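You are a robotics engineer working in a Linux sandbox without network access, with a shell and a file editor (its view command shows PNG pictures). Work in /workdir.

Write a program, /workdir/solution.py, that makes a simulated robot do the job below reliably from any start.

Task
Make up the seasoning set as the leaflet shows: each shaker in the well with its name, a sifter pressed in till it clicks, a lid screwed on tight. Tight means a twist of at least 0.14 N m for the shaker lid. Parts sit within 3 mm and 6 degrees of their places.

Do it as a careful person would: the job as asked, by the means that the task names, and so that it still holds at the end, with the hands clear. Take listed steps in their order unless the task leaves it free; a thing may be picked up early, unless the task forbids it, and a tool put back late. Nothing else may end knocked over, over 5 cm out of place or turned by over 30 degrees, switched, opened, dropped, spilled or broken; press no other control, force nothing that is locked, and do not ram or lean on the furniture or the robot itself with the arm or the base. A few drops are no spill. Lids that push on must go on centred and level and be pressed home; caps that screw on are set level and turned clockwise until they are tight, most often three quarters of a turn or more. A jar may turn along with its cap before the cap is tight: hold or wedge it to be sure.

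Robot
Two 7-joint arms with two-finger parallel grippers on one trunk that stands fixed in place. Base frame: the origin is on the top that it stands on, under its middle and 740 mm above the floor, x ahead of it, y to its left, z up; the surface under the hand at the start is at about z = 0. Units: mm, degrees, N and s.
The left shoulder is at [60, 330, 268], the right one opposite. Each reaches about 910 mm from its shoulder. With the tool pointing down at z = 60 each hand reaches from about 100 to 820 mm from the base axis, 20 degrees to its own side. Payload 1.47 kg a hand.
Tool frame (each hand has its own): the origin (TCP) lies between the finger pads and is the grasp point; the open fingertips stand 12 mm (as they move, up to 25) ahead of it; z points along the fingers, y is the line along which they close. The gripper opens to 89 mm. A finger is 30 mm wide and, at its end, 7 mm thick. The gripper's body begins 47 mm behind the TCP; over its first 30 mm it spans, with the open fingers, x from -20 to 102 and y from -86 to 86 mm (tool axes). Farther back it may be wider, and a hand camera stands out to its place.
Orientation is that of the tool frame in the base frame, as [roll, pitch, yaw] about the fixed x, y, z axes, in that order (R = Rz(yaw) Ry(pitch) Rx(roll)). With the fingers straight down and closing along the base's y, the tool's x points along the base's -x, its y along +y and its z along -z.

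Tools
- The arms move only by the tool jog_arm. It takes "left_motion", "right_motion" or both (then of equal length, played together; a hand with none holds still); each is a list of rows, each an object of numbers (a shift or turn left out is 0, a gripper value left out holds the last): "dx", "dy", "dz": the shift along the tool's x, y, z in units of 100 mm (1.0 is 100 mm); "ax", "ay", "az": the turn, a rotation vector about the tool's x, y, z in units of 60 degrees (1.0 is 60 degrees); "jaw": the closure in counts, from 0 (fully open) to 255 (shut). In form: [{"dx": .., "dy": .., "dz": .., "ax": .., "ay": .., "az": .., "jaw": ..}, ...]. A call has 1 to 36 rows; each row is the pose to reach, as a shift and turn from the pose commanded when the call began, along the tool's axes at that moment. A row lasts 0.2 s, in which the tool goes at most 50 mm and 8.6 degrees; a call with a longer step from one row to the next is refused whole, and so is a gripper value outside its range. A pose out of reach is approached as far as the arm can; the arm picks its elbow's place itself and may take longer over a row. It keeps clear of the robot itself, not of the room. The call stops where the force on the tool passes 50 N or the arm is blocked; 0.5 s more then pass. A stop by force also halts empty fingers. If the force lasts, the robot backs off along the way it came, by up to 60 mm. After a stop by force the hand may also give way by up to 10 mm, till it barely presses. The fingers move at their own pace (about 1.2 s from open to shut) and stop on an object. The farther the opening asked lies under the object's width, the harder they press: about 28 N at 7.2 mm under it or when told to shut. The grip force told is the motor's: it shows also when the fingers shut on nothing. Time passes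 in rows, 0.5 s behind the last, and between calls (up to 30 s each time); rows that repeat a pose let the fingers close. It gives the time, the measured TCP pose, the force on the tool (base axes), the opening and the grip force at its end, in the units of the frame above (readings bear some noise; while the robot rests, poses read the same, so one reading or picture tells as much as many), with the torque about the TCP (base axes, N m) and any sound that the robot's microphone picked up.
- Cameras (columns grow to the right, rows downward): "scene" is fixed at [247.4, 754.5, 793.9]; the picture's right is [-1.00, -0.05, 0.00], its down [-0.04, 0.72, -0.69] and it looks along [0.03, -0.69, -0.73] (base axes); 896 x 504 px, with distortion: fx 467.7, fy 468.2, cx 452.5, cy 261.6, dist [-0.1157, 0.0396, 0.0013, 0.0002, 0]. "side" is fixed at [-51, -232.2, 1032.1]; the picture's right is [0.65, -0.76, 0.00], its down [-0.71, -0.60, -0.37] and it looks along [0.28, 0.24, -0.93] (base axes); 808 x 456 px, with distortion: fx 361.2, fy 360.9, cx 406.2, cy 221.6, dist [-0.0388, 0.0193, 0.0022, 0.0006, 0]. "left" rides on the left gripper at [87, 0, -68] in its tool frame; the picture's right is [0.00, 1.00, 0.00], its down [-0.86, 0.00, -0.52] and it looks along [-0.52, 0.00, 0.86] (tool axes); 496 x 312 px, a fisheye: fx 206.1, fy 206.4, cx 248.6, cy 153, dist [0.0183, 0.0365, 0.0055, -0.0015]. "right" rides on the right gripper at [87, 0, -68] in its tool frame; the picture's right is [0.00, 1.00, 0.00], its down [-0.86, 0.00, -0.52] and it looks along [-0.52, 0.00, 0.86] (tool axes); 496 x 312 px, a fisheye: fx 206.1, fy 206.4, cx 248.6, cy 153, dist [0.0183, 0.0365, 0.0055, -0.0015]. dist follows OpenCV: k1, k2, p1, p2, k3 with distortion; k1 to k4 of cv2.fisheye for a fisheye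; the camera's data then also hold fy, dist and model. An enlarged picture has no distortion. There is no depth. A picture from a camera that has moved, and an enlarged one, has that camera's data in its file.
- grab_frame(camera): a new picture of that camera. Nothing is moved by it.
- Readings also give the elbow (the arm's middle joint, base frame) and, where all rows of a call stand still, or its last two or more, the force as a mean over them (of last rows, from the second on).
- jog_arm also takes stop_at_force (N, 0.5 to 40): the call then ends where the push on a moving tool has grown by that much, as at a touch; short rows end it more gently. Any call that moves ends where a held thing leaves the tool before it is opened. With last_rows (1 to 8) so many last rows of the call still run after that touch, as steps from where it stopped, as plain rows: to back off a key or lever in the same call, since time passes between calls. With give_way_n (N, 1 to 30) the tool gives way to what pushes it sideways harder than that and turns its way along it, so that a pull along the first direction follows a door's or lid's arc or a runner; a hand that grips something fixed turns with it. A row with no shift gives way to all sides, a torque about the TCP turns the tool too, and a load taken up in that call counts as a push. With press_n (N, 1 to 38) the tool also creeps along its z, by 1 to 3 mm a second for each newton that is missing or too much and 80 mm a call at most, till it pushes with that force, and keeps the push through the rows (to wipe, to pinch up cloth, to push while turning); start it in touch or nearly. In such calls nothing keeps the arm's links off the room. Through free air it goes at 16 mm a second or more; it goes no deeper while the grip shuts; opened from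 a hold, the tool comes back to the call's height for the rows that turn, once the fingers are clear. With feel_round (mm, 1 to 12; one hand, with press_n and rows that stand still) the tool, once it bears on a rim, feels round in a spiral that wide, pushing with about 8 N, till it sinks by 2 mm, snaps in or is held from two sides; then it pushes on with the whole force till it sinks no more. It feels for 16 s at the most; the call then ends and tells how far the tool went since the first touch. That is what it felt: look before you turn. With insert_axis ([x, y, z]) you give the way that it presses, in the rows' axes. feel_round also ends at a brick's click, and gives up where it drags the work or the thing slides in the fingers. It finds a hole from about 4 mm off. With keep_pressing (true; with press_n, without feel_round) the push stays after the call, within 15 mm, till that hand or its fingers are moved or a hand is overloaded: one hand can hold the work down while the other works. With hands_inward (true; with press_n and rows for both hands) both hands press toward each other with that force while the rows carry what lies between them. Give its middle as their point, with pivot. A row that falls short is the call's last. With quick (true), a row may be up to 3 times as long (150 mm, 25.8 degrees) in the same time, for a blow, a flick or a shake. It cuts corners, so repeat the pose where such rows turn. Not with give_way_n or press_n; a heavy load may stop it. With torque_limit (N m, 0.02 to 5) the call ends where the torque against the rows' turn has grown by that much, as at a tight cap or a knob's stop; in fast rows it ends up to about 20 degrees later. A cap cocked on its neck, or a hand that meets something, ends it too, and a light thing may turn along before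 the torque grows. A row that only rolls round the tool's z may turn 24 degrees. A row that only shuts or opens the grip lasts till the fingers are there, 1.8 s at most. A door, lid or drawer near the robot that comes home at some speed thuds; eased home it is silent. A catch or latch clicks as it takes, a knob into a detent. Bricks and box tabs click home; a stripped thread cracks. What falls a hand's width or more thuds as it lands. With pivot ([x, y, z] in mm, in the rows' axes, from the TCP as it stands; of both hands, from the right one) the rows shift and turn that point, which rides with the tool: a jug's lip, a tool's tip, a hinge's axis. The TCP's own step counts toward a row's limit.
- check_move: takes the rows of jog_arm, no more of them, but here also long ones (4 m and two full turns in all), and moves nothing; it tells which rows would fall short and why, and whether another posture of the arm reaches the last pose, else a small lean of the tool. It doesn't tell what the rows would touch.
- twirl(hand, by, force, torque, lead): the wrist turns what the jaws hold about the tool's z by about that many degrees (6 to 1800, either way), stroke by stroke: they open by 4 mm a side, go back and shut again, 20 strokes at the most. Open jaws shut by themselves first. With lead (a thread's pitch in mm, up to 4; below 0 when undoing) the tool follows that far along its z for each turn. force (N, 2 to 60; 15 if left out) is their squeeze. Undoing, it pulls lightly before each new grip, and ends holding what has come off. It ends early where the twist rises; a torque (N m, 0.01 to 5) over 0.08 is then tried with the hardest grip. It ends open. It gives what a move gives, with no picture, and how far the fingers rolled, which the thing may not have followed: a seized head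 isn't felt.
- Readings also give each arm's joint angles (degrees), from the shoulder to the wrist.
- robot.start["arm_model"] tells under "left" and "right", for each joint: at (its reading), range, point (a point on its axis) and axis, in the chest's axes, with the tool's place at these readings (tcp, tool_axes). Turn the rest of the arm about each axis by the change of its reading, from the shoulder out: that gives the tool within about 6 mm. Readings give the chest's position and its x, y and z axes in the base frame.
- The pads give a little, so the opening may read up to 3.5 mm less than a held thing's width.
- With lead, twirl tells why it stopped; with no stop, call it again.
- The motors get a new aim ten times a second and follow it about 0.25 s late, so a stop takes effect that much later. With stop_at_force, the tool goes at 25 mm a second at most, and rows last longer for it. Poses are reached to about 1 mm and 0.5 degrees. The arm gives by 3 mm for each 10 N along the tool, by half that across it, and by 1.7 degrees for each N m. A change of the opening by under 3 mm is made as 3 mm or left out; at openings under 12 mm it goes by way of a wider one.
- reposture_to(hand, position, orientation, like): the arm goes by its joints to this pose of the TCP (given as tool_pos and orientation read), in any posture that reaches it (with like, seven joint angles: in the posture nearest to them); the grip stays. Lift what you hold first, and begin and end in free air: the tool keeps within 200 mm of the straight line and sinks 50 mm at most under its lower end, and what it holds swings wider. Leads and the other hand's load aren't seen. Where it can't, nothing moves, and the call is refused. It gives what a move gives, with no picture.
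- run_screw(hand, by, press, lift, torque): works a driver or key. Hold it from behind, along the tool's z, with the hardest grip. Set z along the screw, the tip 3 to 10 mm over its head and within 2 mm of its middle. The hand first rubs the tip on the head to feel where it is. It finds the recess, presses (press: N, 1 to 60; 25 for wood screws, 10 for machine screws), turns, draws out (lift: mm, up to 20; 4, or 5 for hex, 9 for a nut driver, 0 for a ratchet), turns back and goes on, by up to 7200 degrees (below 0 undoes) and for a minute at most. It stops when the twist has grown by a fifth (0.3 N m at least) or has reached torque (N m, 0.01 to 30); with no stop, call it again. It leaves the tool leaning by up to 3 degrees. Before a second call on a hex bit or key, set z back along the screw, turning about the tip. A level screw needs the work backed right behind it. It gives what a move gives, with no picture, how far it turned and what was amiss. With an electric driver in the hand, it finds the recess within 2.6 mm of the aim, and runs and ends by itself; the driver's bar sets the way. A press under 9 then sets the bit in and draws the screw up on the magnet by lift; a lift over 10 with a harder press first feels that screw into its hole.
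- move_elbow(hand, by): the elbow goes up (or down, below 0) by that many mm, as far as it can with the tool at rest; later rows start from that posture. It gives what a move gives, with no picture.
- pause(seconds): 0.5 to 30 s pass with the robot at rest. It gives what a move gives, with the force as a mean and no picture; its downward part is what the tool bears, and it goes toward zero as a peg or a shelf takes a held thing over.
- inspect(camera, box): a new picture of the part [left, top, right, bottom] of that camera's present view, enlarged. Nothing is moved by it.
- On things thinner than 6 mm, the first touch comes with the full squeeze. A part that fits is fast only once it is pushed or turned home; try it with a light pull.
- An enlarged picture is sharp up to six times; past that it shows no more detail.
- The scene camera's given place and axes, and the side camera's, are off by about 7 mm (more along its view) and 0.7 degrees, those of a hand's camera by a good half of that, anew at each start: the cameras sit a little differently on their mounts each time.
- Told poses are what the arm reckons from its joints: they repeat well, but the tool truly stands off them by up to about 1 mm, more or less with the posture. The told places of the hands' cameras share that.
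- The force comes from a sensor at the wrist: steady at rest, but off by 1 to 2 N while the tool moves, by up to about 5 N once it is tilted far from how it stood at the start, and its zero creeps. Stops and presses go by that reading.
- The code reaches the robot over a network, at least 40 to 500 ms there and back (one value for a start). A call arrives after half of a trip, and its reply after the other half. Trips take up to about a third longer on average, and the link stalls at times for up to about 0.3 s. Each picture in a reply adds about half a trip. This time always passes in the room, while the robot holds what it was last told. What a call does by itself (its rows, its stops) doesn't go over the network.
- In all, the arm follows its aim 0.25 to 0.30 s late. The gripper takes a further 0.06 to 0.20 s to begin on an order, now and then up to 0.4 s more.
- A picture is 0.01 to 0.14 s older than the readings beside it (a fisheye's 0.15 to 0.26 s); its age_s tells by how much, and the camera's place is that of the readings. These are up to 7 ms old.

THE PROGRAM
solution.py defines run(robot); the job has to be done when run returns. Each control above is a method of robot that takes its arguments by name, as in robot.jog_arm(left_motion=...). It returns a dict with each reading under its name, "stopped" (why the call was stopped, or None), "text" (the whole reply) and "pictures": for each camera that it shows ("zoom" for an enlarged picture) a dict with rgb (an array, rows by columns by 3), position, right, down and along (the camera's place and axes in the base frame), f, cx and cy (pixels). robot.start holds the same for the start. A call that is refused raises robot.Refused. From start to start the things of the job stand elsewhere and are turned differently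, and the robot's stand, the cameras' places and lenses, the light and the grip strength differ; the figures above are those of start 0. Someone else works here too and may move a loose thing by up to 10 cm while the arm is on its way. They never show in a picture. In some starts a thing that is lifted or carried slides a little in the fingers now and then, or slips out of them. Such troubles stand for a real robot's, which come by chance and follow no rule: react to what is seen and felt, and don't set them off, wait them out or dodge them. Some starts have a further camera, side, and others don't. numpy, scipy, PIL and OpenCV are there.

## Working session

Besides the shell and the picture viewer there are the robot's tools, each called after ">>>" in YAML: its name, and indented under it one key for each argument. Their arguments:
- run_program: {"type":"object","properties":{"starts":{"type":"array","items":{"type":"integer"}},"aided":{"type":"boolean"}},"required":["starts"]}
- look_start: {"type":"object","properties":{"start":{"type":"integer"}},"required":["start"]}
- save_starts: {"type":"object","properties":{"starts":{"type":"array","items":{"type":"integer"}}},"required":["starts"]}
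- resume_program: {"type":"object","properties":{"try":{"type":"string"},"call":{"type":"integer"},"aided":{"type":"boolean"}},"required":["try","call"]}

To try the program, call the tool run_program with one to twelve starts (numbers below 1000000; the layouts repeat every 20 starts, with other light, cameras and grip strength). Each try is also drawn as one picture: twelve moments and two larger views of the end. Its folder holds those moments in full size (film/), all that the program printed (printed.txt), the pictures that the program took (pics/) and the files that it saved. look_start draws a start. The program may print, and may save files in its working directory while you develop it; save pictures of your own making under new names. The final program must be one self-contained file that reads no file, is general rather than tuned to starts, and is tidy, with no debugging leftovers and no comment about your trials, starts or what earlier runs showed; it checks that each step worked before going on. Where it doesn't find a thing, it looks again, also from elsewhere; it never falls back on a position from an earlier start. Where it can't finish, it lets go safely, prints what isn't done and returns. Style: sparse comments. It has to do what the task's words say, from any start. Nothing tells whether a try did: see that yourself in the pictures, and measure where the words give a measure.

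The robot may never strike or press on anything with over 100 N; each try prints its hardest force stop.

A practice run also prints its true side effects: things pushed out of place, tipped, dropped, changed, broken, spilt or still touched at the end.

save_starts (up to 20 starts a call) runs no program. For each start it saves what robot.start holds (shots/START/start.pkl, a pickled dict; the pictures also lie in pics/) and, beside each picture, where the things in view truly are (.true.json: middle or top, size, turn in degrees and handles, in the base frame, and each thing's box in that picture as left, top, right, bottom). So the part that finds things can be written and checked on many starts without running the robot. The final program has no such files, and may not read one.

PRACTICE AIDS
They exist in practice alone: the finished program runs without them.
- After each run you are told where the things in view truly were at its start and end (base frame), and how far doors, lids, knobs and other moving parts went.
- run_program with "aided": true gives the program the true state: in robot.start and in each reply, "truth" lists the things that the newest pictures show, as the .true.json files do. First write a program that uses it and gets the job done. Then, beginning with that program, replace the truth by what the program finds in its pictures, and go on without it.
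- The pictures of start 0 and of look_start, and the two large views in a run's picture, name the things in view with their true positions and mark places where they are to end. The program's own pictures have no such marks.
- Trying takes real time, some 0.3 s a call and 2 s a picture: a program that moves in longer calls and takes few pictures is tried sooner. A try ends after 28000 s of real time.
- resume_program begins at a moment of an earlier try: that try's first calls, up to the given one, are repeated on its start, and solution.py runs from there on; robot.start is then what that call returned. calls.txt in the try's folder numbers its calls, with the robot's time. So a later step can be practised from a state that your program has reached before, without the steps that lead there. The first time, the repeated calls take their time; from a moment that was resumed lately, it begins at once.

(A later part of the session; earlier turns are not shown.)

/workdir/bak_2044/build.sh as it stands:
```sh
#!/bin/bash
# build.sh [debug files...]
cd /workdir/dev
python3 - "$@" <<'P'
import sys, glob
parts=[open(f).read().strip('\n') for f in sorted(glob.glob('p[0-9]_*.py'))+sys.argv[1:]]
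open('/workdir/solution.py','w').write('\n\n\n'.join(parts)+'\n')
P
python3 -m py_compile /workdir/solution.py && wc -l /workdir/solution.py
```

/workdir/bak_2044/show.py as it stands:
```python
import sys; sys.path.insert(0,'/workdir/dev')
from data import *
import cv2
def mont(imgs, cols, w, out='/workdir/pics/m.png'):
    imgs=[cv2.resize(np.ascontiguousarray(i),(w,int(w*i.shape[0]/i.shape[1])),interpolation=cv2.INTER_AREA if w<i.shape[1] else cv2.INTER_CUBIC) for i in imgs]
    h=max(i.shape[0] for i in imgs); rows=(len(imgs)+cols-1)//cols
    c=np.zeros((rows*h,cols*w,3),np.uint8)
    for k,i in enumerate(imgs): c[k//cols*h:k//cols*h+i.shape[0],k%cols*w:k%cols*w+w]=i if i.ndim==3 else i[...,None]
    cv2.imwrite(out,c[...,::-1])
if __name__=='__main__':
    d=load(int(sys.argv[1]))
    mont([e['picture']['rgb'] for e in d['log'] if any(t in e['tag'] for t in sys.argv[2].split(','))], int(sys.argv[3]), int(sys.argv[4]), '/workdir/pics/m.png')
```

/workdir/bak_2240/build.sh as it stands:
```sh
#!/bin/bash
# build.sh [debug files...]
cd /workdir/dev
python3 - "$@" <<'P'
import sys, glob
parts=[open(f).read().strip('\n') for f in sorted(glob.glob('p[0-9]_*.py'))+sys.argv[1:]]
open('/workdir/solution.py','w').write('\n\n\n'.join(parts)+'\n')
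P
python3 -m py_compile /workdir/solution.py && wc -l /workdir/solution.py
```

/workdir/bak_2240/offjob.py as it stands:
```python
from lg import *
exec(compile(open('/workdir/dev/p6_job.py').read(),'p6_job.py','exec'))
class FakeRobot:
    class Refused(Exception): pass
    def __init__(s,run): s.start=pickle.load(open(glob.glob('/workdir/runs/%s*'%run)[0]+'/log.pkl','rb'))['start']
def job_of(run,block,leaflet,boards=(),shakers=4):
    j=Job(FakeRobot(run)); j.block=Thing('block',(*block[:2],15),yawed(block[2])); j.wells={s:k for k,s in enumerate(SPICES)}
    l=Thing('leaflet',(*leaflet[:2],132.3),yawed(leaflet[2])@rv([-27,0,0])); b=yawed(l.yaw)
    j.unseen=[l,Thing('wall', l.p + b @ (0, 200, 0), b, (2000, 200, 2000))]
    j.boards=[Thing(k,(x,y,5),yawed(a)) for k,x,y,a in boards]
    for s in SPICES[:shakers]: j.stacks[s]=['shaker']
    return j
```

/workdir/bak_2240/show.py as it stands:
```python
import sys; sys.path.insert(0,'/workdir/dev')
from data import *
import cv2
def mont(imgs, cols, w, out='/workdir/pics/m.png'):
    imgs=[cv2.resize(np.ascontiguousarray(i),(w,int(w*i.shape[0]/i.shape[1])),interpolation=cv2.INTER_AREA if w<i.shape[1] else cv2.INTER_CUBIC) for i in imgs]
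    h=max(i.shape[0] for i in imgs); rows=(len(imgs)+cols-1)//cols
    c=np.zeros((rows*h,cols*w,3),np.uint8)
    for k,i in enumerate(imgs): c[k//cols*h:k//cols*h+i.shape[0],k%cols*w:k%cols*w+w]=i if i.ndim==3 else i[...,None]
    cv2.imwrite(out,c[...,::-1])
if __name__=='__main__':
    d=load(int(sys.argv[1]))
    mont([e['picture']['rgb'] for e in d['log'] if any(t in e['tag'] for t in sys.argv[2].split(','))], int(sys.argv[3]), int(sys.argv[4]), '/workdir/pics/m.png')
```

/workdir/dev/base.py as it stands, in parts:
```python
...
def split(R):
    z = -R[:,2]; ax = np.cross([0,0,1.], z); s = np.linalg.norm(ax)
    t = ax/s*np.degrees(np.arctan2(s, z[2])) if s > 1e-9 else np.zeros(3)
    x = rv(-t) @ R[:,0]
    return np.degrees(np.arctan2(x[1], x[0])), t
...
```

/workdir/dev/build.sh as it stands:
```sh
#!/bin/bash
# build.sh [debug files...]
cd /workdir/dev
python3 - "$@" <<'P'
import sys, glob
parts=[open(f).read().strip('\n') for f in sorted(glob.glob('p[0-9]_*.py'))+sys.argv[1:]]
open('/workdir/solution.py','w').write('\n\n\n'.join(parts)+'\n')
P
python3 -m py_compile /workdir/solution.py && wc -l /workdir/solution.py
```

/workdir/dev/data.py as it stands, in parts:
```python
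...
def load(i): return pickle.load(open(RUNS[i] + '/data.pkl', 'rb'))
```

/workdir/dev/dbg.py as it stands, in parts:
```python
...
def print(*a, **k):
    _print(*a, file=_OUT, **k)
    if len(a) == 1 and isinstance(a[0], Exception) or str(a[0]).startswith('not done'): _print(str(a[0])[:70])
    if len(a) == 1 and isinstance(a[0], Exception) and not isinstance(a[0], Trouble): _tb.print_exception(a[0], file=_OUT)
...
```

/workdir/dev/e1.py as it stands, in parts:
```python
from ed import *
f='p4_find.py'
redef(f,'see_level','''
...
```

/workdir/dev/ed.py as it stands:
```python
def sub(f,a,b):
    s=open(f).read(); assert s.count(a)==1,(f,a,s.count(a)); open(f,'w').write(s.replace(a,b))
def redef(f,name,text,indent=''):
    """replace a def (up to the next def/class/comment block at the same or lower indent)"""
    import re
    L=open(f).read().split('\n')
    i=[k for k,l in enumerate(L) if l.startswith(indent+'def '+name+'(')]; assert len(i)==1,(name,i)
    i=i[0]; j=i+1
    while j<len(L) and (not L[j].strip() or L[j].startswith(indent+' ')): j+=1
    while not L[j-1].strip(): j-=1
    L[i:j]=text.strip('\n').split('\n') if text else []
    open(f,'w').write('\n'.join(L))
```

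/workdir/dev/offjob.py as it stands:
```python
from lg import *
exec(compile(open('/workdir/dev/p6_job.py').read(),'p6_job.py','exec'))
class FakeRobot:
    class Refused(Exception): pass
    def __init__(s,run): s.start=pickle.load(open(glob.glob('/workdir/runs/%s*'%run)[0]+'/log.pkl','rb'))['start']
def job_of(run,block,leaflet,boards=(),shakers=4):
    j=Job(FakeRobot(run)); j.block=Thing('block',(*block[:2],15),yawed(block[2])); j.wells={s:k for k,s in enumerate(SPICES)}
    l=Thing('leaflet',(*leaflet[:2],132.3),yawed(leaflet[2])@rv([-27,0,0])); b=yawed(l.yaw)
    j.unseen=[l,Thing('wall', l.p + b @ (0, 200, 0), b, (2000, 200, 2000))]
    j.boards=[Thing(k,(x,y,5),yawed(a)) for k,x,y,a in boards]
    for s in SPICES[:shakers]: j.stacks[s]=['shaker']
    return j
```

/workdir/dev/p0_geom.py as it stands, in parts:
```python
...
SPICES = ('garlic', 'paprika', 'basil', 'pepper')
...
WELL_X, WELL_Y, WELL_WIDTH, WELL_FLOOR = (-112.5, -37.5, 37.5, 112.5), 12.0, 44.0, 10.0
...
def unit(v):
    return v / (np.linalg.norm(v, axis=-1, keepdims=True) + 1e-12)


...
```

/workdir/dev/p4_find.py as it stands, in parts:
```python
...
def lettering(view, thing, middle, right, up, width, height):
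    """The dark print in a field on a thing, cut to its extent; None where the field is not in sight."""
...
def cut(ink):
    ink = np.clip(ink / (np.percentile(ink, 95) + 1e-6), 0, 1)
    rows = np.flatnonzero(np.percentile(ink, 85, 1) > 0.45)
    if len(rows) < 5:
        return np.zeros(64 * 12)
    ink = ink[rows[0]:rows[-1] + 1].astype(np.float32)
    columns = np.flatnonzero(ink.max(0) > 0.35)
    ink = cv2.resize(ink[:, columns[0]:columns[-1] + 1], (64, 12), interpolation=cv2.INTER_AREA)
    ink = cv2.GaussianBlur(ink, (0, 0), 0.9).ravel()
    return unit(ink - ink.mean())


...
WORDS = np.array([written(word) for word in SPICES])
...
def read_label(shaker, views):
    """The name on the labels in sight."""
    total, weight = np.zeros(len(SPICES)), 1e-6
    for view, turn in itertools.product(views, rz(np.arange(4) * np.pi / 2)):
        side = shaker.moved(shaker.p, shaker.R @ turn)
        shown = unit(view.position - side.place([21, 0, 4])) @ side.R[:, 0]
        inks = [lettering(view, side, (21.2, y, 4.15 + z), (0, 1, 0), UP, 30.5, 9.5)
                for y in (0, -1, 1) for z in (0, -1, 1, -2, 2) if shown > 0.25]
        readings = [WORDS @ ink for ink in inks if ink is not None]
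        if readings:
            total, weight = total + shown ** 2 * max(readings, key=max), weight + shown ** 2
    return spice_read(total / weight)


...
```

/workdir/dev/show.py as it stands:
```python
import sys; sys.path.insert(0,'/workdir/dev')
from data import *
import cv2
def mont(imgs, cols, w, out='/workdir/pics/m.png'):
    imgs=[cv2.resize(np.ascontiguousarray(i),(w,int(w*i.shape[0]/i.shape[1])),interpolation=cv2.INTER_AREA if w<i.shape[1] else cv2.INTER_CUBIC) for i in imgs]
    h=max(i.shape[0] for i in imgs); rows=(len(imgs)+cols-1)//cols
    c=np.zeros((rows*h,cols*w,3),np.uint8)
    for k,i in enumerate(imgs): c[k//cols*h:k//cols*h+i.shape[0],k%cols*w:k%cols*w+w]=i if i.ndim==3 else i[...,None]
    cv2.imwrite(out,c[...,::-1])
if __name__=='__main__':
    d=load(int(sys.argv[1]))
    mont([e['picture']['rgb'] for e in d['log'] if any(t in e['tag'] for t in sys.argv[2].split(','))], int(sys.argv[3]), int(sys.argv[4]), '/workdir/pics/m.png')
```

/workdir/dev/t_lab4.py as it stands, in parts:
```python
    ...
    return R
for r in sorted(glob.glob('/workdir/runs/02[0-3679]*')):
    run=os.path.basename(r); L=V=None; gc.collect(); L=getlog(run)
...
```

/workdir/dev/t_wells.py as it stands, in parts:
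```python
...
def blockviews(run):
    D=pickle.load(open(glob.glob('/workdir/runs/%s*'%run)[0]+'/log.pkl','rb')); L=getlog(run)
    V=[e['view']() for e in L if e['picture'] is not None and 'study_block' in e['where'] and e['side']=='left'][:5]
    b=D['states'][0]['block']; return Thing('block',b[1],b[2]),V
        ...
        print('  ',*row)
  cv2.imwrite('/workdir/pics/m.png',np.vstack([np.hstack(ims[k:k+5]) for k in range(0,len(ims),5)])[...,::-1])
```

```bash
cd /workdir/dev && cat > t_lab5.py <<'E'
import pickle, numpy as np, cv2, itertools
import lib
from lib import WORDS, cut, SPICES
D=pickle.load(open('labels.pkl','rb'))
print(len(D))
def ink(seen,l,y,z,W,H):
    u,v=np.meshgrid(np.linspace(-.5,.5,160),np.linspace(.5,-.5,48))
    X=((y+u*W+20)/0.2).astype(np.float32); Y=((14-(4.15+z+v*H))/0.2).astype(np.float32)
    if not cv2.remap(seen.astype(np.float32),X,Y,cv2.INTER_NEAREST).all(): return None
    light=cv2.remap(np.nan_to_num(l).astype(np.float32),X,Y,cv2.INTER_LINEAR)
    return cut(cv2.morphologyEx(light, cv2.MORPH_BLACKHAT, np.ones((23, 13))))
def read(F,W,H,ys,zs,power,conf):
    tot,w=np.zeros(4),1e-6
    for shown,seen,l in F:
        if shown<0.25: continue
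        R=[WORDS@i for i in (ink(seen,l,y,z,W,H) for y in ys for z in zs) if i is not None]
        if R:
            b=max(R,key=max); k=shown**power*(max(b.max(),0.05)**conf)
            tot=tot+k*b; w+=k
    return tot/w
for W,H,ys,power,conf in [(30.5,9.5,(0,-1,1),2,0),(29.5,9.5,(0,-1,1),2,0),(29,9.5,(0,-1,1),2,0),(29,9,(0,-1,1),2,0),(28,9,(0,-1,1),2,0),(30.5,9.5,(0,-1,1),2,2),(29.5,9.5,(0,-1,1),2,2),(29,9,(0,-1,1),1,2),(29,9,(0,-1,1,-2,2),2,2)]:
    S=[];M=[]
    for run,name,F in D:
        r=read(F,W,H,ys,(0,-1,1,-2,2),power,conf); k=SPICES.index(name)
        S.append(r[k]); M.append(r[k]-np.delete(r,k).max())
    S=np.sort(S);M=np.sort(M)
    print(W,H,len(ys),power,conf,'score',S[:6].round(2),np.median(S).round(2),'margin',M[:6].round(2),np.median(M).round(2))
E
python3 t_lab5.py
```

```text
168
30.5 9.5 3 2 0 score [0.37 0.37 0.49 0.5  0.52 0.54] 0.71 margin [0.23 0.26 0.26 0.26 0.27 0.29] 0.48
29.5 9.5 3 2 0 score [0.24 0.25 0.51 0.54 0.58 0.59] 0.74 margin [0.21 0.24 0.25 0.28 0.3  0.31] 0.49
29 9.5 3 2 0 score [0.36 0.41 0.56 0.56 0.58 0.59] 0.74 margin [0.25 0.28 0.29 0.3  0.31 0.32] 0.49
29 9 3 2 0 score [0.28 0.39 0.58 0.59 0.6  0.6 ] 0.74 margin [0.28 0.29 0.3  0.32 0.33 0.33] 0.49
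28 9 3 2 0 score [0.34 0.41 0.5  0.57 0.59 0.6 ] 0.72 margin [0.28 0.3  0.3  0.31 0.31 0.32] 0.5
30.5 9.5 3 2 2 score [0.37 0.37 0.5  0.55 0.56 0.57] 0.72 margin [0.26 0.26 0.26 0.28 0.3  0.31] 0.48
29.5 9.5 3 2 2 score [0.24 0.25 0.52 0.54 0.58 0.59] 0.74 margin [0.21 0.24 0.25 0.28 0.31 0.31] 0.49
29 9 3 1 2 score [0.28 0.48 0.58 0.59 0.6  0.6 ] 0.74 margin [0.28 0.29 0.3  0.32 0.33 0.33] 0.49
29 9 5 2 2 score [0.28 0.43 0.58 0.59 0.6  0.6 ] 0.74 margin [0.28 0.28 0.29 0.31 0.32 0.33] 0.49
```

```bash
cd /workdir/dev && cat > t_lab6.py <<'E'
exec(open('t_lab5.py').read().split('for W,H')[0])
from lib import mont
ims=[]
for run,name,F in D[-2:]:
    for shown,seen,l in F:
        if shown<0.25: continue
        l2=np.nan_to_num(l,nan=np.nanmean(l)); im=np.exp(l2-np.percentile(l2,95))*200
        ims.append(np.repeat(im.clip(0,255).astype(np.uint8)[...,None],3,2).copy())
        u,v=np.meshgrid(np.linspace(-.5,.5,160),np.linspace(.5,-.5,48))
        X=((u*29+20)/0.2).astype(np.float32); Y=((14-(4.15+v*9.5))/0.2).astype(np.float32)
        light=cv2.remap(np.nan_to_num(l).astype(np.float32),X,Y,cv2.INTER_LINEAR)
        bh=cv2.morphologyEx(light, cv2.MORPH_BLACKHAT, np.ones((23, 13)))
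        ims.append(cv2.resize(np.repeat((bh/np.percentile(bh,95)*255).clip(0,255).astype(np.uint8)[...,None],3,2),(200,100)))
        c=cut(bh).reshape(12,64); ims.append(cv2.resize(np.repeat(((c-c.min())/np.ptp(c)*255).astype(np.uint8)[...,None],3,2),(200,100)))
        c=WORDS[2].reshape(12,64); ims.append(cv2.resize(np.repeat(((c-c.min())/np.ptp(c)*255).astype(np.uint8)[...,None],3,2),(200,100)))
        print(shown,(WORDS@cut(bh)).round(2))
cv2.imwrite('/workdir/pics/m.png',np.vstack([np.hstack(ims[k:k+4]) for k in range(0,len(ims),4)]))
E
python3 t_lab6.py
```

```text
168
0.37336863971605516 [-0.2   0.65 -0.13  0.24]
0.36883128725227 [-0.2   0.69 -0.12  0.26]
0.3364030093176357 [ 0.09 -0.05  0.83 -0.03]
0.3352076432532445 [ 0.11 -0.05  0.83 -0.01]
```

View /workdir/pics/m.png

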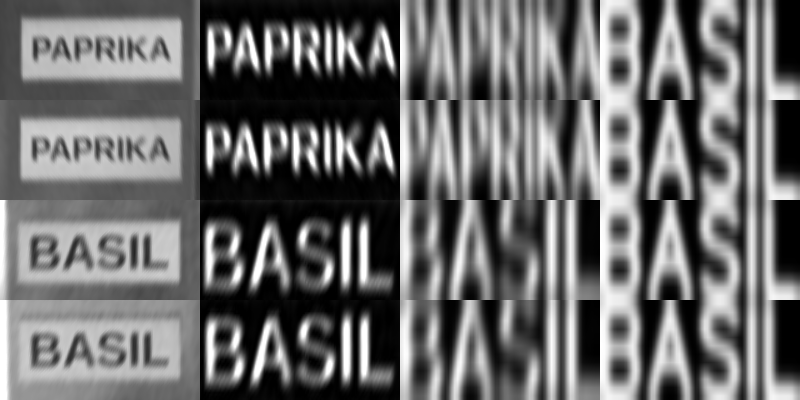

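```bash
cd /workdir/dev && sed -i 's/^for run,name,F in D\[-2:\]:/for run,name,F in sorted(D,key=lambda d:read(d[2],30.5,9.5,(0,-1,1),(0,-1,1,-2,2),2,0)[SPICES.index(d[1])])[:3]:/' t_lab6.py && python3 t_lab6.py
```

```text
168
0.34975910578998765 [-0.08  0.07  0.17  0.06]
0.34813694686491464 [-0.09  0.08  0.18  0.04]
0.34084148598678077 [-0.06  0.07  0.16  0.09]
0.33750236911426323 [-0.07  0.06  0.14  0.1 ]
0.35171527812292297 [0.13 0.04 0.58 0.04]
0.3415337819470734 [-0.03  0.14  0.31  0.02]
```

View /workdir/pics/m.png

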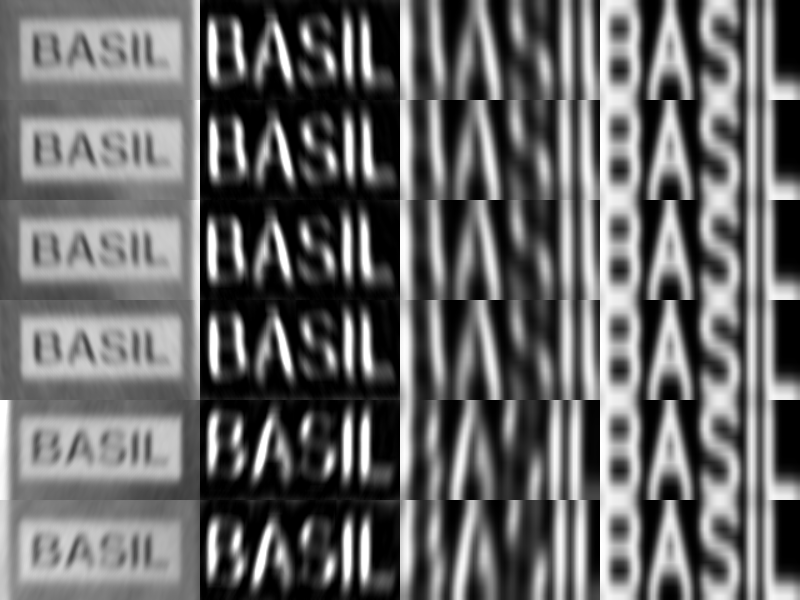

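```bash
cd /workdir/dev && cat > t_lab7.py <<'E'
exec(open('t_lab5.py').read().split('for W,H')[0])
from lib import unit
def cut2(ink,least):
    ink = np.clip(ink / (np.percentile(ink, 95) + 1e-6), 0, 1)
    rows = np.flatnonzero(np.percentile(ink, 85, 1) > 0.45)
    if len(rows) < 5:
        return np.zeros(64 * 12)
    ink = ink[rows[0]:rows[-1] + 1].astype(np.float32)
    columns = np.flatnonzero(ink.max(0) > least)
    ink = cv2.resize(ink[:, columns[0]:columns[-1] + 1], (64, 12), interpolation=cv2.INTER_AREA)
    ink = cv2.GaussianBlur(ink, (0, 0), 0.9).ravel()
    return unit(ink - ink.mean())
for least in (0.35,0.28,0.22,0.16):
  for W in (30.5,29.5):
    cut=lambda i:cut2(i,least)
    S=[];M=[]
    for run,name,F in D:
        r=read(F,W,9.5,(0,-1,1),(0,-1,1,-2,2),2,0); k=SPICES.index(name)
        S.append(r[k]); M.append(r[k]-np.delete(r,k).max())
    S=np.sort(S);M=np.sort(M)
    print(least,W,'score',S[:6].round(2),np.median(S).round(2),'margin',M[:6].round(2),np.median(M).round(2))
E
python3 t_lab7.py; cat t_wells.py
```

```text
168
0.35 30.5 score [0.37 0.37 0.49 0.5  0.52 0.54] 0.71 margin [0.23 0.26 0.26 0.26 0.27 0.29] 0.48
0.35 29.5 score [0.24 0.25 0.51 0.54 0.58 0.59] 0.74 margin [0.21 0.24 0.25 0.28 0.3  0.31] 0.49
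0.28 30.5 score [0.37 0.41 0.45 0.46 0.52 0.56] 0.72 margin [0.1  0.17 0.2  0.25 0.28 0.3 ] 0.48
0.28 29.5 score [0.52 0.56 0.56 0.57 0.57 0.58] 0.75 margin [0.24 0.27 0.3  0.31 0.31 0.31] 0.49
0.22 30.5 score [0.37 0.4  0.42 0.44 0.46 0.47] 0.73 margin [0.13 0.18 0.2  0.22 0.28 0.29] 0.48
0.22 29.5 score [0.48 0.52 0.54 0.54 0.56 0.56] 0.75 margin [0.23 0.27 0.28 0.28 0.3  0.3 ] 0.49
0.16 30.5 score [0.17 0.22 0.27 0.3  0.31 0.34] 0.73 margin [-0.08  0.02  0.04  0.08  0.23  0.23] 0.46
0.16 29.5 score [0.44 0.49 0.49 0.5  0.51 0.51] 0.74 margin [0.23 0.25 0.27 0.29 0.29 0.29] 0.48
from offjob import *
import os
def blockviews(run):
    D=pickle.load(open(glob.glob('/workdir/runs/%s*'%run)[0]+'/log.pkl','rb')); L=getlog(run)
    V=[e['view']() for e in L if e['picture'] is not None and 'study_block' in e['where'] and e['side']=='left'][:5]
    b=D['states'][0]['block']; return Thing('block',b[1],b[2]),V
if __name__=='__main__':
  ims=[]
  for run in ('020_start205','025_start249','025_start240'):
    block,V=blockviews(run)
    V[0].arm.mount[:]=V[0].arm.mount
    print(run)
    for x in WELL_X:
        row=[]
        for v in V:
            ink=lettering(v,block,(x,-30,15),(1,0,0),(0,1,0),66,22); row.append('   -   ' if ink is None else str((WORDS@ink).round(1)))
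            im=rectify(v,block,(x,-30,15),(1,0,0),(0,-1,0),(-33,33),(-11,11),0.4); im=np.nan_to_num(im*160/np.nanpercentile(im,90)).clip(0,255).astype(np.uint8) if np.isfinite(im).any() else np.zeros(im.shape,np.uint8)
            k=np.zeros((30,im.shape[1],3),np.uint8) if ink is None else cv2.resize(np.repeat((128+1500*ink.reshape(12,64,1)).clip(0,255).astype(np.uint8),3,2),(im.shape[1],30))
            ims.append(np.vstack([im,k]))
        print('  ',*row)
  cv2.imwrite('/workdir/pics/m.png',np.vstack([np.hstack(ims[k:k+5]) for k in range(0,len(ims),5)])[...,::-1])
```

```bash
cd /workdir/dev && cat > t_wells2.py <<'E'
from t_wells import *
import lib,gc
exec(open('t_lab7.py').read().split("for least in")[0].split("from lib import unit")[1])
res={0.35:[],0.28:[]}
for r in sorted(glob.glob('/workdir/runs/02[0-3679]*')):
    run=os.path.basename(r); gc.collect()
    try: block,V=blockviews(run)
    except Exception as e: print(run,e); continue
    for least in res:
        lib.cut=lambda i:cut2(i,least)
        for k,x in enumerate(WELL_X):
            inks=[lib.lettering(v,block,(x,-30,15),(1,0,0),(0,1,0),66,22) for v in V]
            l=np.mean([WORDS@i for i in inks if i is not None],0)
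            res[least].append((l[k],l[k]-np.delete(l,k).max()))
for least,r in res.items():
    r=np.sort(np.array(r),0); print(least,len(r),r[:8].T.round(2).tolist(),np.median(r,0).round(2).tolist())
E
python3 t_wells2.py
```

```text
0.35 144 [[0.7099999785423279, 0.7099999785423279, 0.7200000286102295, 0.7200000286102295, 0.7200000286102295, 0.7200000286102295, 0.7200000286102295, 0.7200000286102295], [0.4300000071525574, 0.4300000071525574, 0.4300000071525574, 0.4399999976158142, 0.4399999976158142, 0.44999998807907104, 0.44999998807907104, 0.44999998807907104]] [0.9100000262260437, 0.6200000047683716]
0.28 144 [[0.699999988079071, 0.7099999785423279, 0.7099999785423279, 0.7200000286102295, 0.7200000286102295, 0.7200000286102295, 0.7200000286102295, 0.7300000190734863], [0.4099999964237213, 0.41999998688697815, 0.4300000071525574, 0.4300000071525574, 0.4399999976158142, 0.4399999976158142, 0.44999998807907104, 0.44999998807907104]] [0.8999999761581421, 0.6100000143051147]
```

```bash
cd /workdir/dev && python3 - <<'E'
from ed import sub
sub('p4_find.py','ink.max(0) > 0.35','ink.max(0) > 0.28')
sub('p4_find.py','UP, 30.5, 9.5)','UP, 29.5, 9.5)')
E
cut -c1-210 /workdir/runs/029_start303/dbg.txt | sed -n 14,75p; cat dry.py
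```

```text
  lid [ 401.4 -169.5   20.4] tilt 1.4 yaw 5.5 s0.92 m0.69
  lid [ 408.7 -309.5   20. ] tilt 0.6 yaw 8.3 s0.90 m0.71
  lid [ 193.6 -274.2   10.1] tilt 1.8 yaw -9.2 s0.84 m0.61
  lid [ 326.9 -287.7   20. ] tilt 0.9 yaw -2.8 s0.80 m0.60
  doubts 
#126 t169 cpu0.6 examine: left garlic [365.9 472.8  46. ] tilt 0.0 yaw 74.2 s0.00 m0.82 | truth garlic shaker d=[-0.1  0.8  0. ] tilt 0 yaw -106.0
#136 t187 cpu0.0 take: left p [365.7 473.   67.4] head 164 slant 0 w 41.9 seen m0.86 load [-0.4 -0.  21.5] lean [0. 0.]
#145 t202 cpu0.2 gauge_load: load [-0.6  0.8 21.4] lean [0.8 0.4] | truth garlic shaker d=[-0.4  0.3 -0.5] tilt 1 yaw -84.0
#146 t202 cpu0.0 gauge_seat: garlic [300.7 216.2  46. ] head -174
   felt down to [301.  215.8  45.8] short of goal [ 0.2 -0.5  2.8] F [0.2, -0.5, -0.2]  | truth garlic shaker d=[ 0.   0.8 -0.2] tilt 0 yaw -84.0
#153 t213 cpu0.0 done: garlic shaker
a shaker's label is not readable
#169 t236 cpu0.8 examine: left paprika [273.5 427.3  46. ] tilt 0.0 yaw -8.0 s0.00 m0.86 | truth paprika shaker d=[-0.5  1.3  0. ] tilt 0 yaw -98.0
#178 t249 cpu0.0 take: left p [274.3 427.7  67.2] head -98 slant 0 w 41.9 seen m0.89 load [ 0.5  0.  21.4] lean [0. 0.]
#186 t259 cpu0.4 gauge_load: load [ 1.9  0.7 21.4] lean [0.1 0.1] | truth paprika shaker d=[-0.8 -0.  -0.1] tilt 0 yaw -174.0
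#187 t259 cpu0.1 gauge_seat: paprika [308.  141.4  46. ] head -174
   felt down to [308.2 141.2  46. ] short of goal [ 0.2 -0.2  3. ] F [0.0, -0.5, 0.1]  | truth paprika shaker d=[-0.8  0.2 -0. ] tilt 0 yaw -174.0
#192 t269 cpu0.0 done: paprika shaker
a shaker's label is not readable
#207 t289 cpu0.7 examine: left basil [347.  312.1  45.7] tilt 0.0 yaw 78.7 s0.00 m0.87 | truth basil shaker d=[-0.   1.1 -0.3] tilt 0 yaw 79.0
#215 t303 cpu0.0 take: left p [347.6 312.4  67.1] head 78 slant 0 w 41.9 seen m0.88 load [-0.6 -0.  21.3] lean [0. 0.]
#223 t312 cpu0.2 gauge_load: load [-1.3 -0.5 21. ] lean [ 0.  -0.2] | truth basil shaker d=[-0.3  0.4  0.2] tilt 0 yaw 6.0
#224 t312 cpu0.0 gauge_seat: basil [315.6  67.2  46. ] head 6
   felt down to [315.9  67.   46.1] short of goal [ 0.3 -0.2  3.1] F [0.3, -0.1, 0.2]  | truth basil shaker d=[-0.1  0.   0.1] tilt 0 yaw 6.0
#234 t327 cpu0.0 done: basil shaker
#253 t352 cpu1.3 examine: right pepper [254.8 355.6  45.9] tilt 0.0 yaw 1.2 s0.00 m0.86 | truth pepper shaker d=[-0.2 -0.4 -0.1] tilt 0 yaw 1.0
#264 t370 cpu0.0 take: right p [255.4 355.4  67.9] head 1 slant 0 w 41.9 seen m0.92 load [-0.5 -0.  22. ] lean [0. 0.]
#272 t384 cpu0.2 gauge_load: load [-1.2 -1.3 21.6] lean [-0.1  0. ] | truth pepper shaker d=[-0.2 -0.1  0.4] tilt 0 yaw -174.0
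#273 t384 cpu0.0 gauge_seat: pepper [323.5  -8.3  46. ] head -174
   felt down to [323.6  -8.5  46.3] short of goal [ 0.2 -0.2  3.3] F [-1.3, -0.3, 0.5]  | truth pepper shaker d=[ 0.6 -0.5  0.3] tilt 0 yaw -174.0
#279 t394 cpu0.0 done: pepper shaker
#297 t419 cpu1.1 examine: left sifter [ 344.3 -125.3   15.5] tilt 0.0 yaw 0.9 s0.00 m0.78 | truth sifter d=[-0.7  0.7 -0.5] tilt 0 yaw 1.0
#305 t432 cpu0.0 take: left p [ 343.9 -125.4   39.3] head -14 slant 0 w 32.3 seen m0.87 load [ 0.1 -0.  23.5] lean [0. 0.]
#313 t444 cpu0.3 gauge_load: load [ 0.4  0.9 23. ] lean [-0.4  0.2] | truth sifter d=[-0.1  0.4  1. ] tilt 1 yaw -159.0
#314 t444 cpu0.1 gauge_seat: garlic [301.1 216.   80.5] head -174
   felt down to [301.3 215.7  83.7] short of goal [ 0.  -0.4  6.2] F [0.2, -0.2, 0.6]  | truth sifter d=[0.3 0.7 1.7] tilt 0 yaw -159.0
   #334 insert/press_sifter jog_arm [301.9 215.6 110.2] w 0.0  ['heard: snap']
#334 t469 cpu0.0 done: garlic sifter
#345 t485 cpu1.0 examine: left sifter [ 254.3 -142.6   16.2] tilt 0.0 yaw 29.6 s0.00 m0.87 | truth sifter d=[-0.7  0.4  0.2] tilt 0 yaw 90.0
#353 t499 cpu0.0 take: left p [ 253.8 -142.3   40.9] head -165 slant 0 w 32.3 seen m0.89 load [-0.4 -0.  24.4] lean [0. 0.]
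   !! insert/go/travel/call/rest pause the sifter has slipped out of the fingers
   !! insert/go/travel reposture_to the sifter has slipped out of the fingers
the sifter has slipped out of the fingers
#366 t516 cpu4.5 seek: sifter swept False
  sifter [441.4 134.2   7.3] tilt 3.7 yaw 51.0 s1.06 m0.75 | truth sifter d=[0.4 0.2 1.3] tilt 0 yaw 110.0
  lid [262.6 228.4  50.7] tilt 96.9 yaw -6.5 s0.55 m0.34 | truth shaker lid d=[-138.4  397.4   30.7] tilt 0 yaw -166.0
  lid [277.8  62.2  48.8] tilt 131.5 yaw -12.3 s0.52 m0.39 | truth shaker lid d=[-123.2  231.2   28.8] tilt 0 yaw -166.0
#376 t535 cpu1.2 examine: left sifter [440.7 134.6   4.8] tilt 0.0 yaw 110.5 s0.00 m0.83 | truth sifter d=[-0.3  0.6 -1.2] tilt 0 yaw 110.0
#391 t558 cpu0.0 take: right p [442.  133.4  29.1] head -175 slant 0 w 32.3 seen m0.86 load [ 0.4  0.  23.8] lean [0. 0.]
#398 t568 cpu0.2 gauge_load: load [ 1.1  1.2 23.2] lean [-0.2  0.3] | truth sifter d=[-0.  -0.6  0.3] tilt 0 yaw -69.0
#399 t568 cpu0.1 gauge_seat: paprika [309.1 140.3  80.5] head 6
   felt down to [308.5 140.3  83.7] short of goal [-0.6  0.1  6.2] F [-0.8, 0.0, 0.8]  | truth sifter d=[ 0.5 -0.7  0.7] tilt 0 yaw -69.0
   #412 insert/press_sifter jog_arm [309.5 142.7 110.7] w 0.0  ['heard: snap']
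#412 t587 cpu0.0 done: paprika sifter
#424 t602 cpu1.2 examine: right sifter [ 367.4 -231.1   16. ] tilt 0.0 yaw -2.6 s0.00 m0.96 | truth sifter d=[ 1.4 -0.1  0. ] tilt 0 yaw -3.0
#431 t612 cpu0.0 take: right p [ 367.6 -231.2   40.6] head 28 slant 0 w 33.6 seen m0.89 load [-0.4 -0.  24.2] lean [0. 0.]
#437 t621 cpu0.4 gauge_load: load [-1.  -1.3 24.4] lean [0.2 0.4] | truth sifter d=[ 0.1 -0.3  0.6] tilt 1 yaw 156.0
#438 t621 cpu0.1 gauge_seat: basil [316.8  66.4  80.5] head -174
   felt down to [317.   66.8  82.9] short of goal [0.2 0.5 5.4] F [-1.0, -0.3, 1.3]  | truth sifter d=[ 1.  -0.2  0.9] tilt 1 yaw 156.0
   #451 insert/press_sifter jog_arm [317.2  67.7 110.5] w 0.0  ['heard: snap']
#451 t639 cpu0.0 done: basil sifter
#462 t655 cpu1.3 examine: right sifter [ 255.6 -215.5   16.3] tilt 0.0 yaw 29.7 s0.00 m0.94 | truth sifter d=[ 1.6 -0.5  0.3] tilt 0 yaw 90.0
# planning-only dry run with an ideal robot and true poses: dry.py [-r] starts
import pickle,json,glob,sys,time,io,contextlib,collections,os
os.environ['OMP_NUM_THREADS']='1'; os.environ['OPENBLAS_NUM_THREADS']='1'
for f in sorted(glob.glob('/workdir/dev/p[0-9]_*.py')): exec(compile(open(f).read(), f, 'exec'))
np.set_printoptions(precision=0, suppress=True, linewidth=170)
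class Fake:
    class Refused(Exception): pass
    def __init__(s,n):
        s.start=pickle.load(open(f'/workdir/shots/{n%20}/start.pkl','rb')); th={}
        for f in glob.glob(f'/workdir/shots/{n%20}/pics/*.true.json'):
            for t in json.load(open(f))['things']: th[(t['name'],tuple(t['centre']))]=t
        s.truth=list(th.values()); s.r=dict(s.start,stopped=None,text='heard: snap\nfingers rolled: 500 rose to the torque'); s.hops=0; s.target=0; s.bad=[]
    def reposture_to(s,hand,position,orientation,like):
        s.hops+=1; s.r[hand+'_tool_pos']=position; s.r[hand+'_orientation']=orientation; s.r[hand+'_joint angles']=like; return dict(s.r)
    def jog_arm(s,**a):
        side='left' if 'left_motion' in a else 'right'; row=a[side+'_motion'][-1]; arm=getattr(s.job,side)
        if 'jaw' in row: s.r[side+'_gripper_width']=max(89*(1-row['jaw']/255),s.target); s.target=0
        g=lambda *k: np.array([row.get(x,0) for x in k])
        p=arm.p+arm.R@g('dx','dy','dz')*100; R=arm.R@rv(60*g('ax','ay','az'))
        q,_=arm.chain.postures(p,R); d=np.abs(q-arm.joints).max(1) if len(q) else np.array([999])
        if d.min()>35: s.bad.append((side,p.round(),round(d.min())))
        else: s.r[side+'_joint angles']=q[d.argmin()].tolist()
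        s.r[side+'_tool_pos']=p.tolist(); s.r[side+'_orientation']=Rotation.from_matrix(R).as_euler('xyz',degrees=True).tolist()
        return dict(s.r)
    def pause(s,**a): return dict(s.r)
    def twirl(s,hand,**a): s.r[hand+'_gripper_width']=62; return dict(s.r)
Arm.zoom=lambda s,box: None
def search(t,*a,**k): return t
def fit(t,*a,**k): t.match=1; return t
class Dry(Job):
    def __init__(s,robot,rng): super().__init__(robot); s.robot=robot; robot.job=s; s.rng=rng; s.notes=[]
    def survey(s):
        T=s.robot.truth; one=lambda n:[t for t in T if t['name']==n]
        s.sweep(s.left); b=one('seasoning block')[0]; s.block=Thing('block',b['centre'],yawed(b['yaw'])); s.wells={x:k for k,x in enumerate(SPICES)}
        global calibrate
        def calibrate(arm,views,block): block.match=1; return block
        s.study_block(s.left); s.sweep(s.right); s.study_block(s.right)
        l=(one('seasoning set leaflet') or [dict(centre=s.block.p+(255,50,0),yaw=-90)])[0]; by=yawed(l['yaw']); l=Thing('leaflet',at_height(l['centre']-by@(0,27,0),132.3),by@rv([-27,0,0]))
        s.unseen=[l,Thing('wall', l.p + by @ (0, 200, 0), by, (2000, 200, 2000))]
        s.boards=[Thing(k,t['centre'],yawed(t['yaw'])) for k in ('shaker board','lid board') for t in one(k)]
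        for t in T:
            kind=t['name'].split()[-1]
            if kind not in KINDS: continue
            p=np.array(t['centre'],float); R=yawed(t['yaw'])
            if t['tilt']>80 and kind=='shaker': R=R@rv([0,t['tilt'],0])
            elif t['tilt']>3:
                b=min(s.boards,key=lambda b:b.distance(p)); lo=(p-b.p)@b.R; k=np.abs(lo[:2]).argmax(); R=rv(t['tilt']*np.cross(UP,b.R[:,k]*np.sign(lo[k])))@R
            s.loose.append(Thing(kind,p,R,name=t['name'].split()[0] if kind=='shaker' else kind))
        if s.rng is not None:
            for t in list(s.loose):
                if s.rng.random()<0.4: s.scatter(t)
    def scatter(s,t):
        tilt=s.rng.choice({'shaker':[0,90,90],'sifter':[0,180],'lid':[0,90,180]}[t.kind]); R=yawed(s.rng.uniform(0,360))@rv([0,tilt,0])
        goal=s.block.p
        for _ in range(200):
            xy=(t.p+s.rng.uniform(0,1)*(goal-t.p))[:2]+s.rng.uniform(-90,90,2); n=t.moved(at_height(xy,0),R); o=n.outline(step=7)
            fl=floor_under(o[:,:2],s.boards+[s.block]); n.p[2]=fl.max()-o[:,2].min()
            if np.ptp(fl)==0 and fl.max()<20 and gap(n.outline(),s.obstacles(s.left,t))>4: t.p,t.R=n.p,n.R; t.scattered=True; return
    def examine(s,arm,part):
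        s.look_round(arm or s.best_placed(part,215),part,215,20); s.cur=part; return part
    def take(s,part,grasp): s.robot.target=grasp.width; super().take(part,grasp)
    def gauge_load(s,arm): pass
    def gauge_seat(s,arm,spice,kind): return s.seat(spice,kind)
    def put_down(s,arm):
        super().put_down(arm); s.notes.append('%s %s@%s t%.0f'%(arm.side[0],s.cur.name,s.cur.p[:2],s.cur.tilt)+'>%s t%.0f'%(s.loose[-1].p[:2],s.loose[-1].tilt))
    def seek(s,kind): raise Trouble('SEEK')
    def attempt(s,step,*a):
        r=super().attempt(step,*a)
        if not r and hasattr(s,'cur'): print('    at',s.cur.name,s.cur.p,'tilt %.0f'%s.cur.tilt)
        return r
if __name__=='__main__':
  for n in [int(a) for a in sys.argv[1:] if a[0]!='-']:
    f=Fake(n); t=time.process_time(); j=Dry(f,np.random.default_rng(n) if '-r' in sys.argv else None); out=io.StringIO()
    with contextlib.redirect_stdout(out): j.make_up(); j.finish()
    print(n,'hops',f.hops,'cpu %.0f'%(time.process_time()-t),'parts',len(j.loose),'left', '| regrasps',len(j.notes),'; '.join(j.notes[:8]) if '-q' not in sys.argv else '','BAD' if f.bad else '',f.bad[:3] or '')
    for l,c in list(collections.Counter(out.getvalue().splitlines()).items())[:14]: print('     ',c,'x',l)
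    sys.stdout.flush()
```

```bash
cd /workdir/dev && ./build.sh && mkdir -p /workdir/bak_0430 && cp p*.py /workdir/solution.py /workdir/bak_0430/
```

```text
1714 /workdir/solution.py
```

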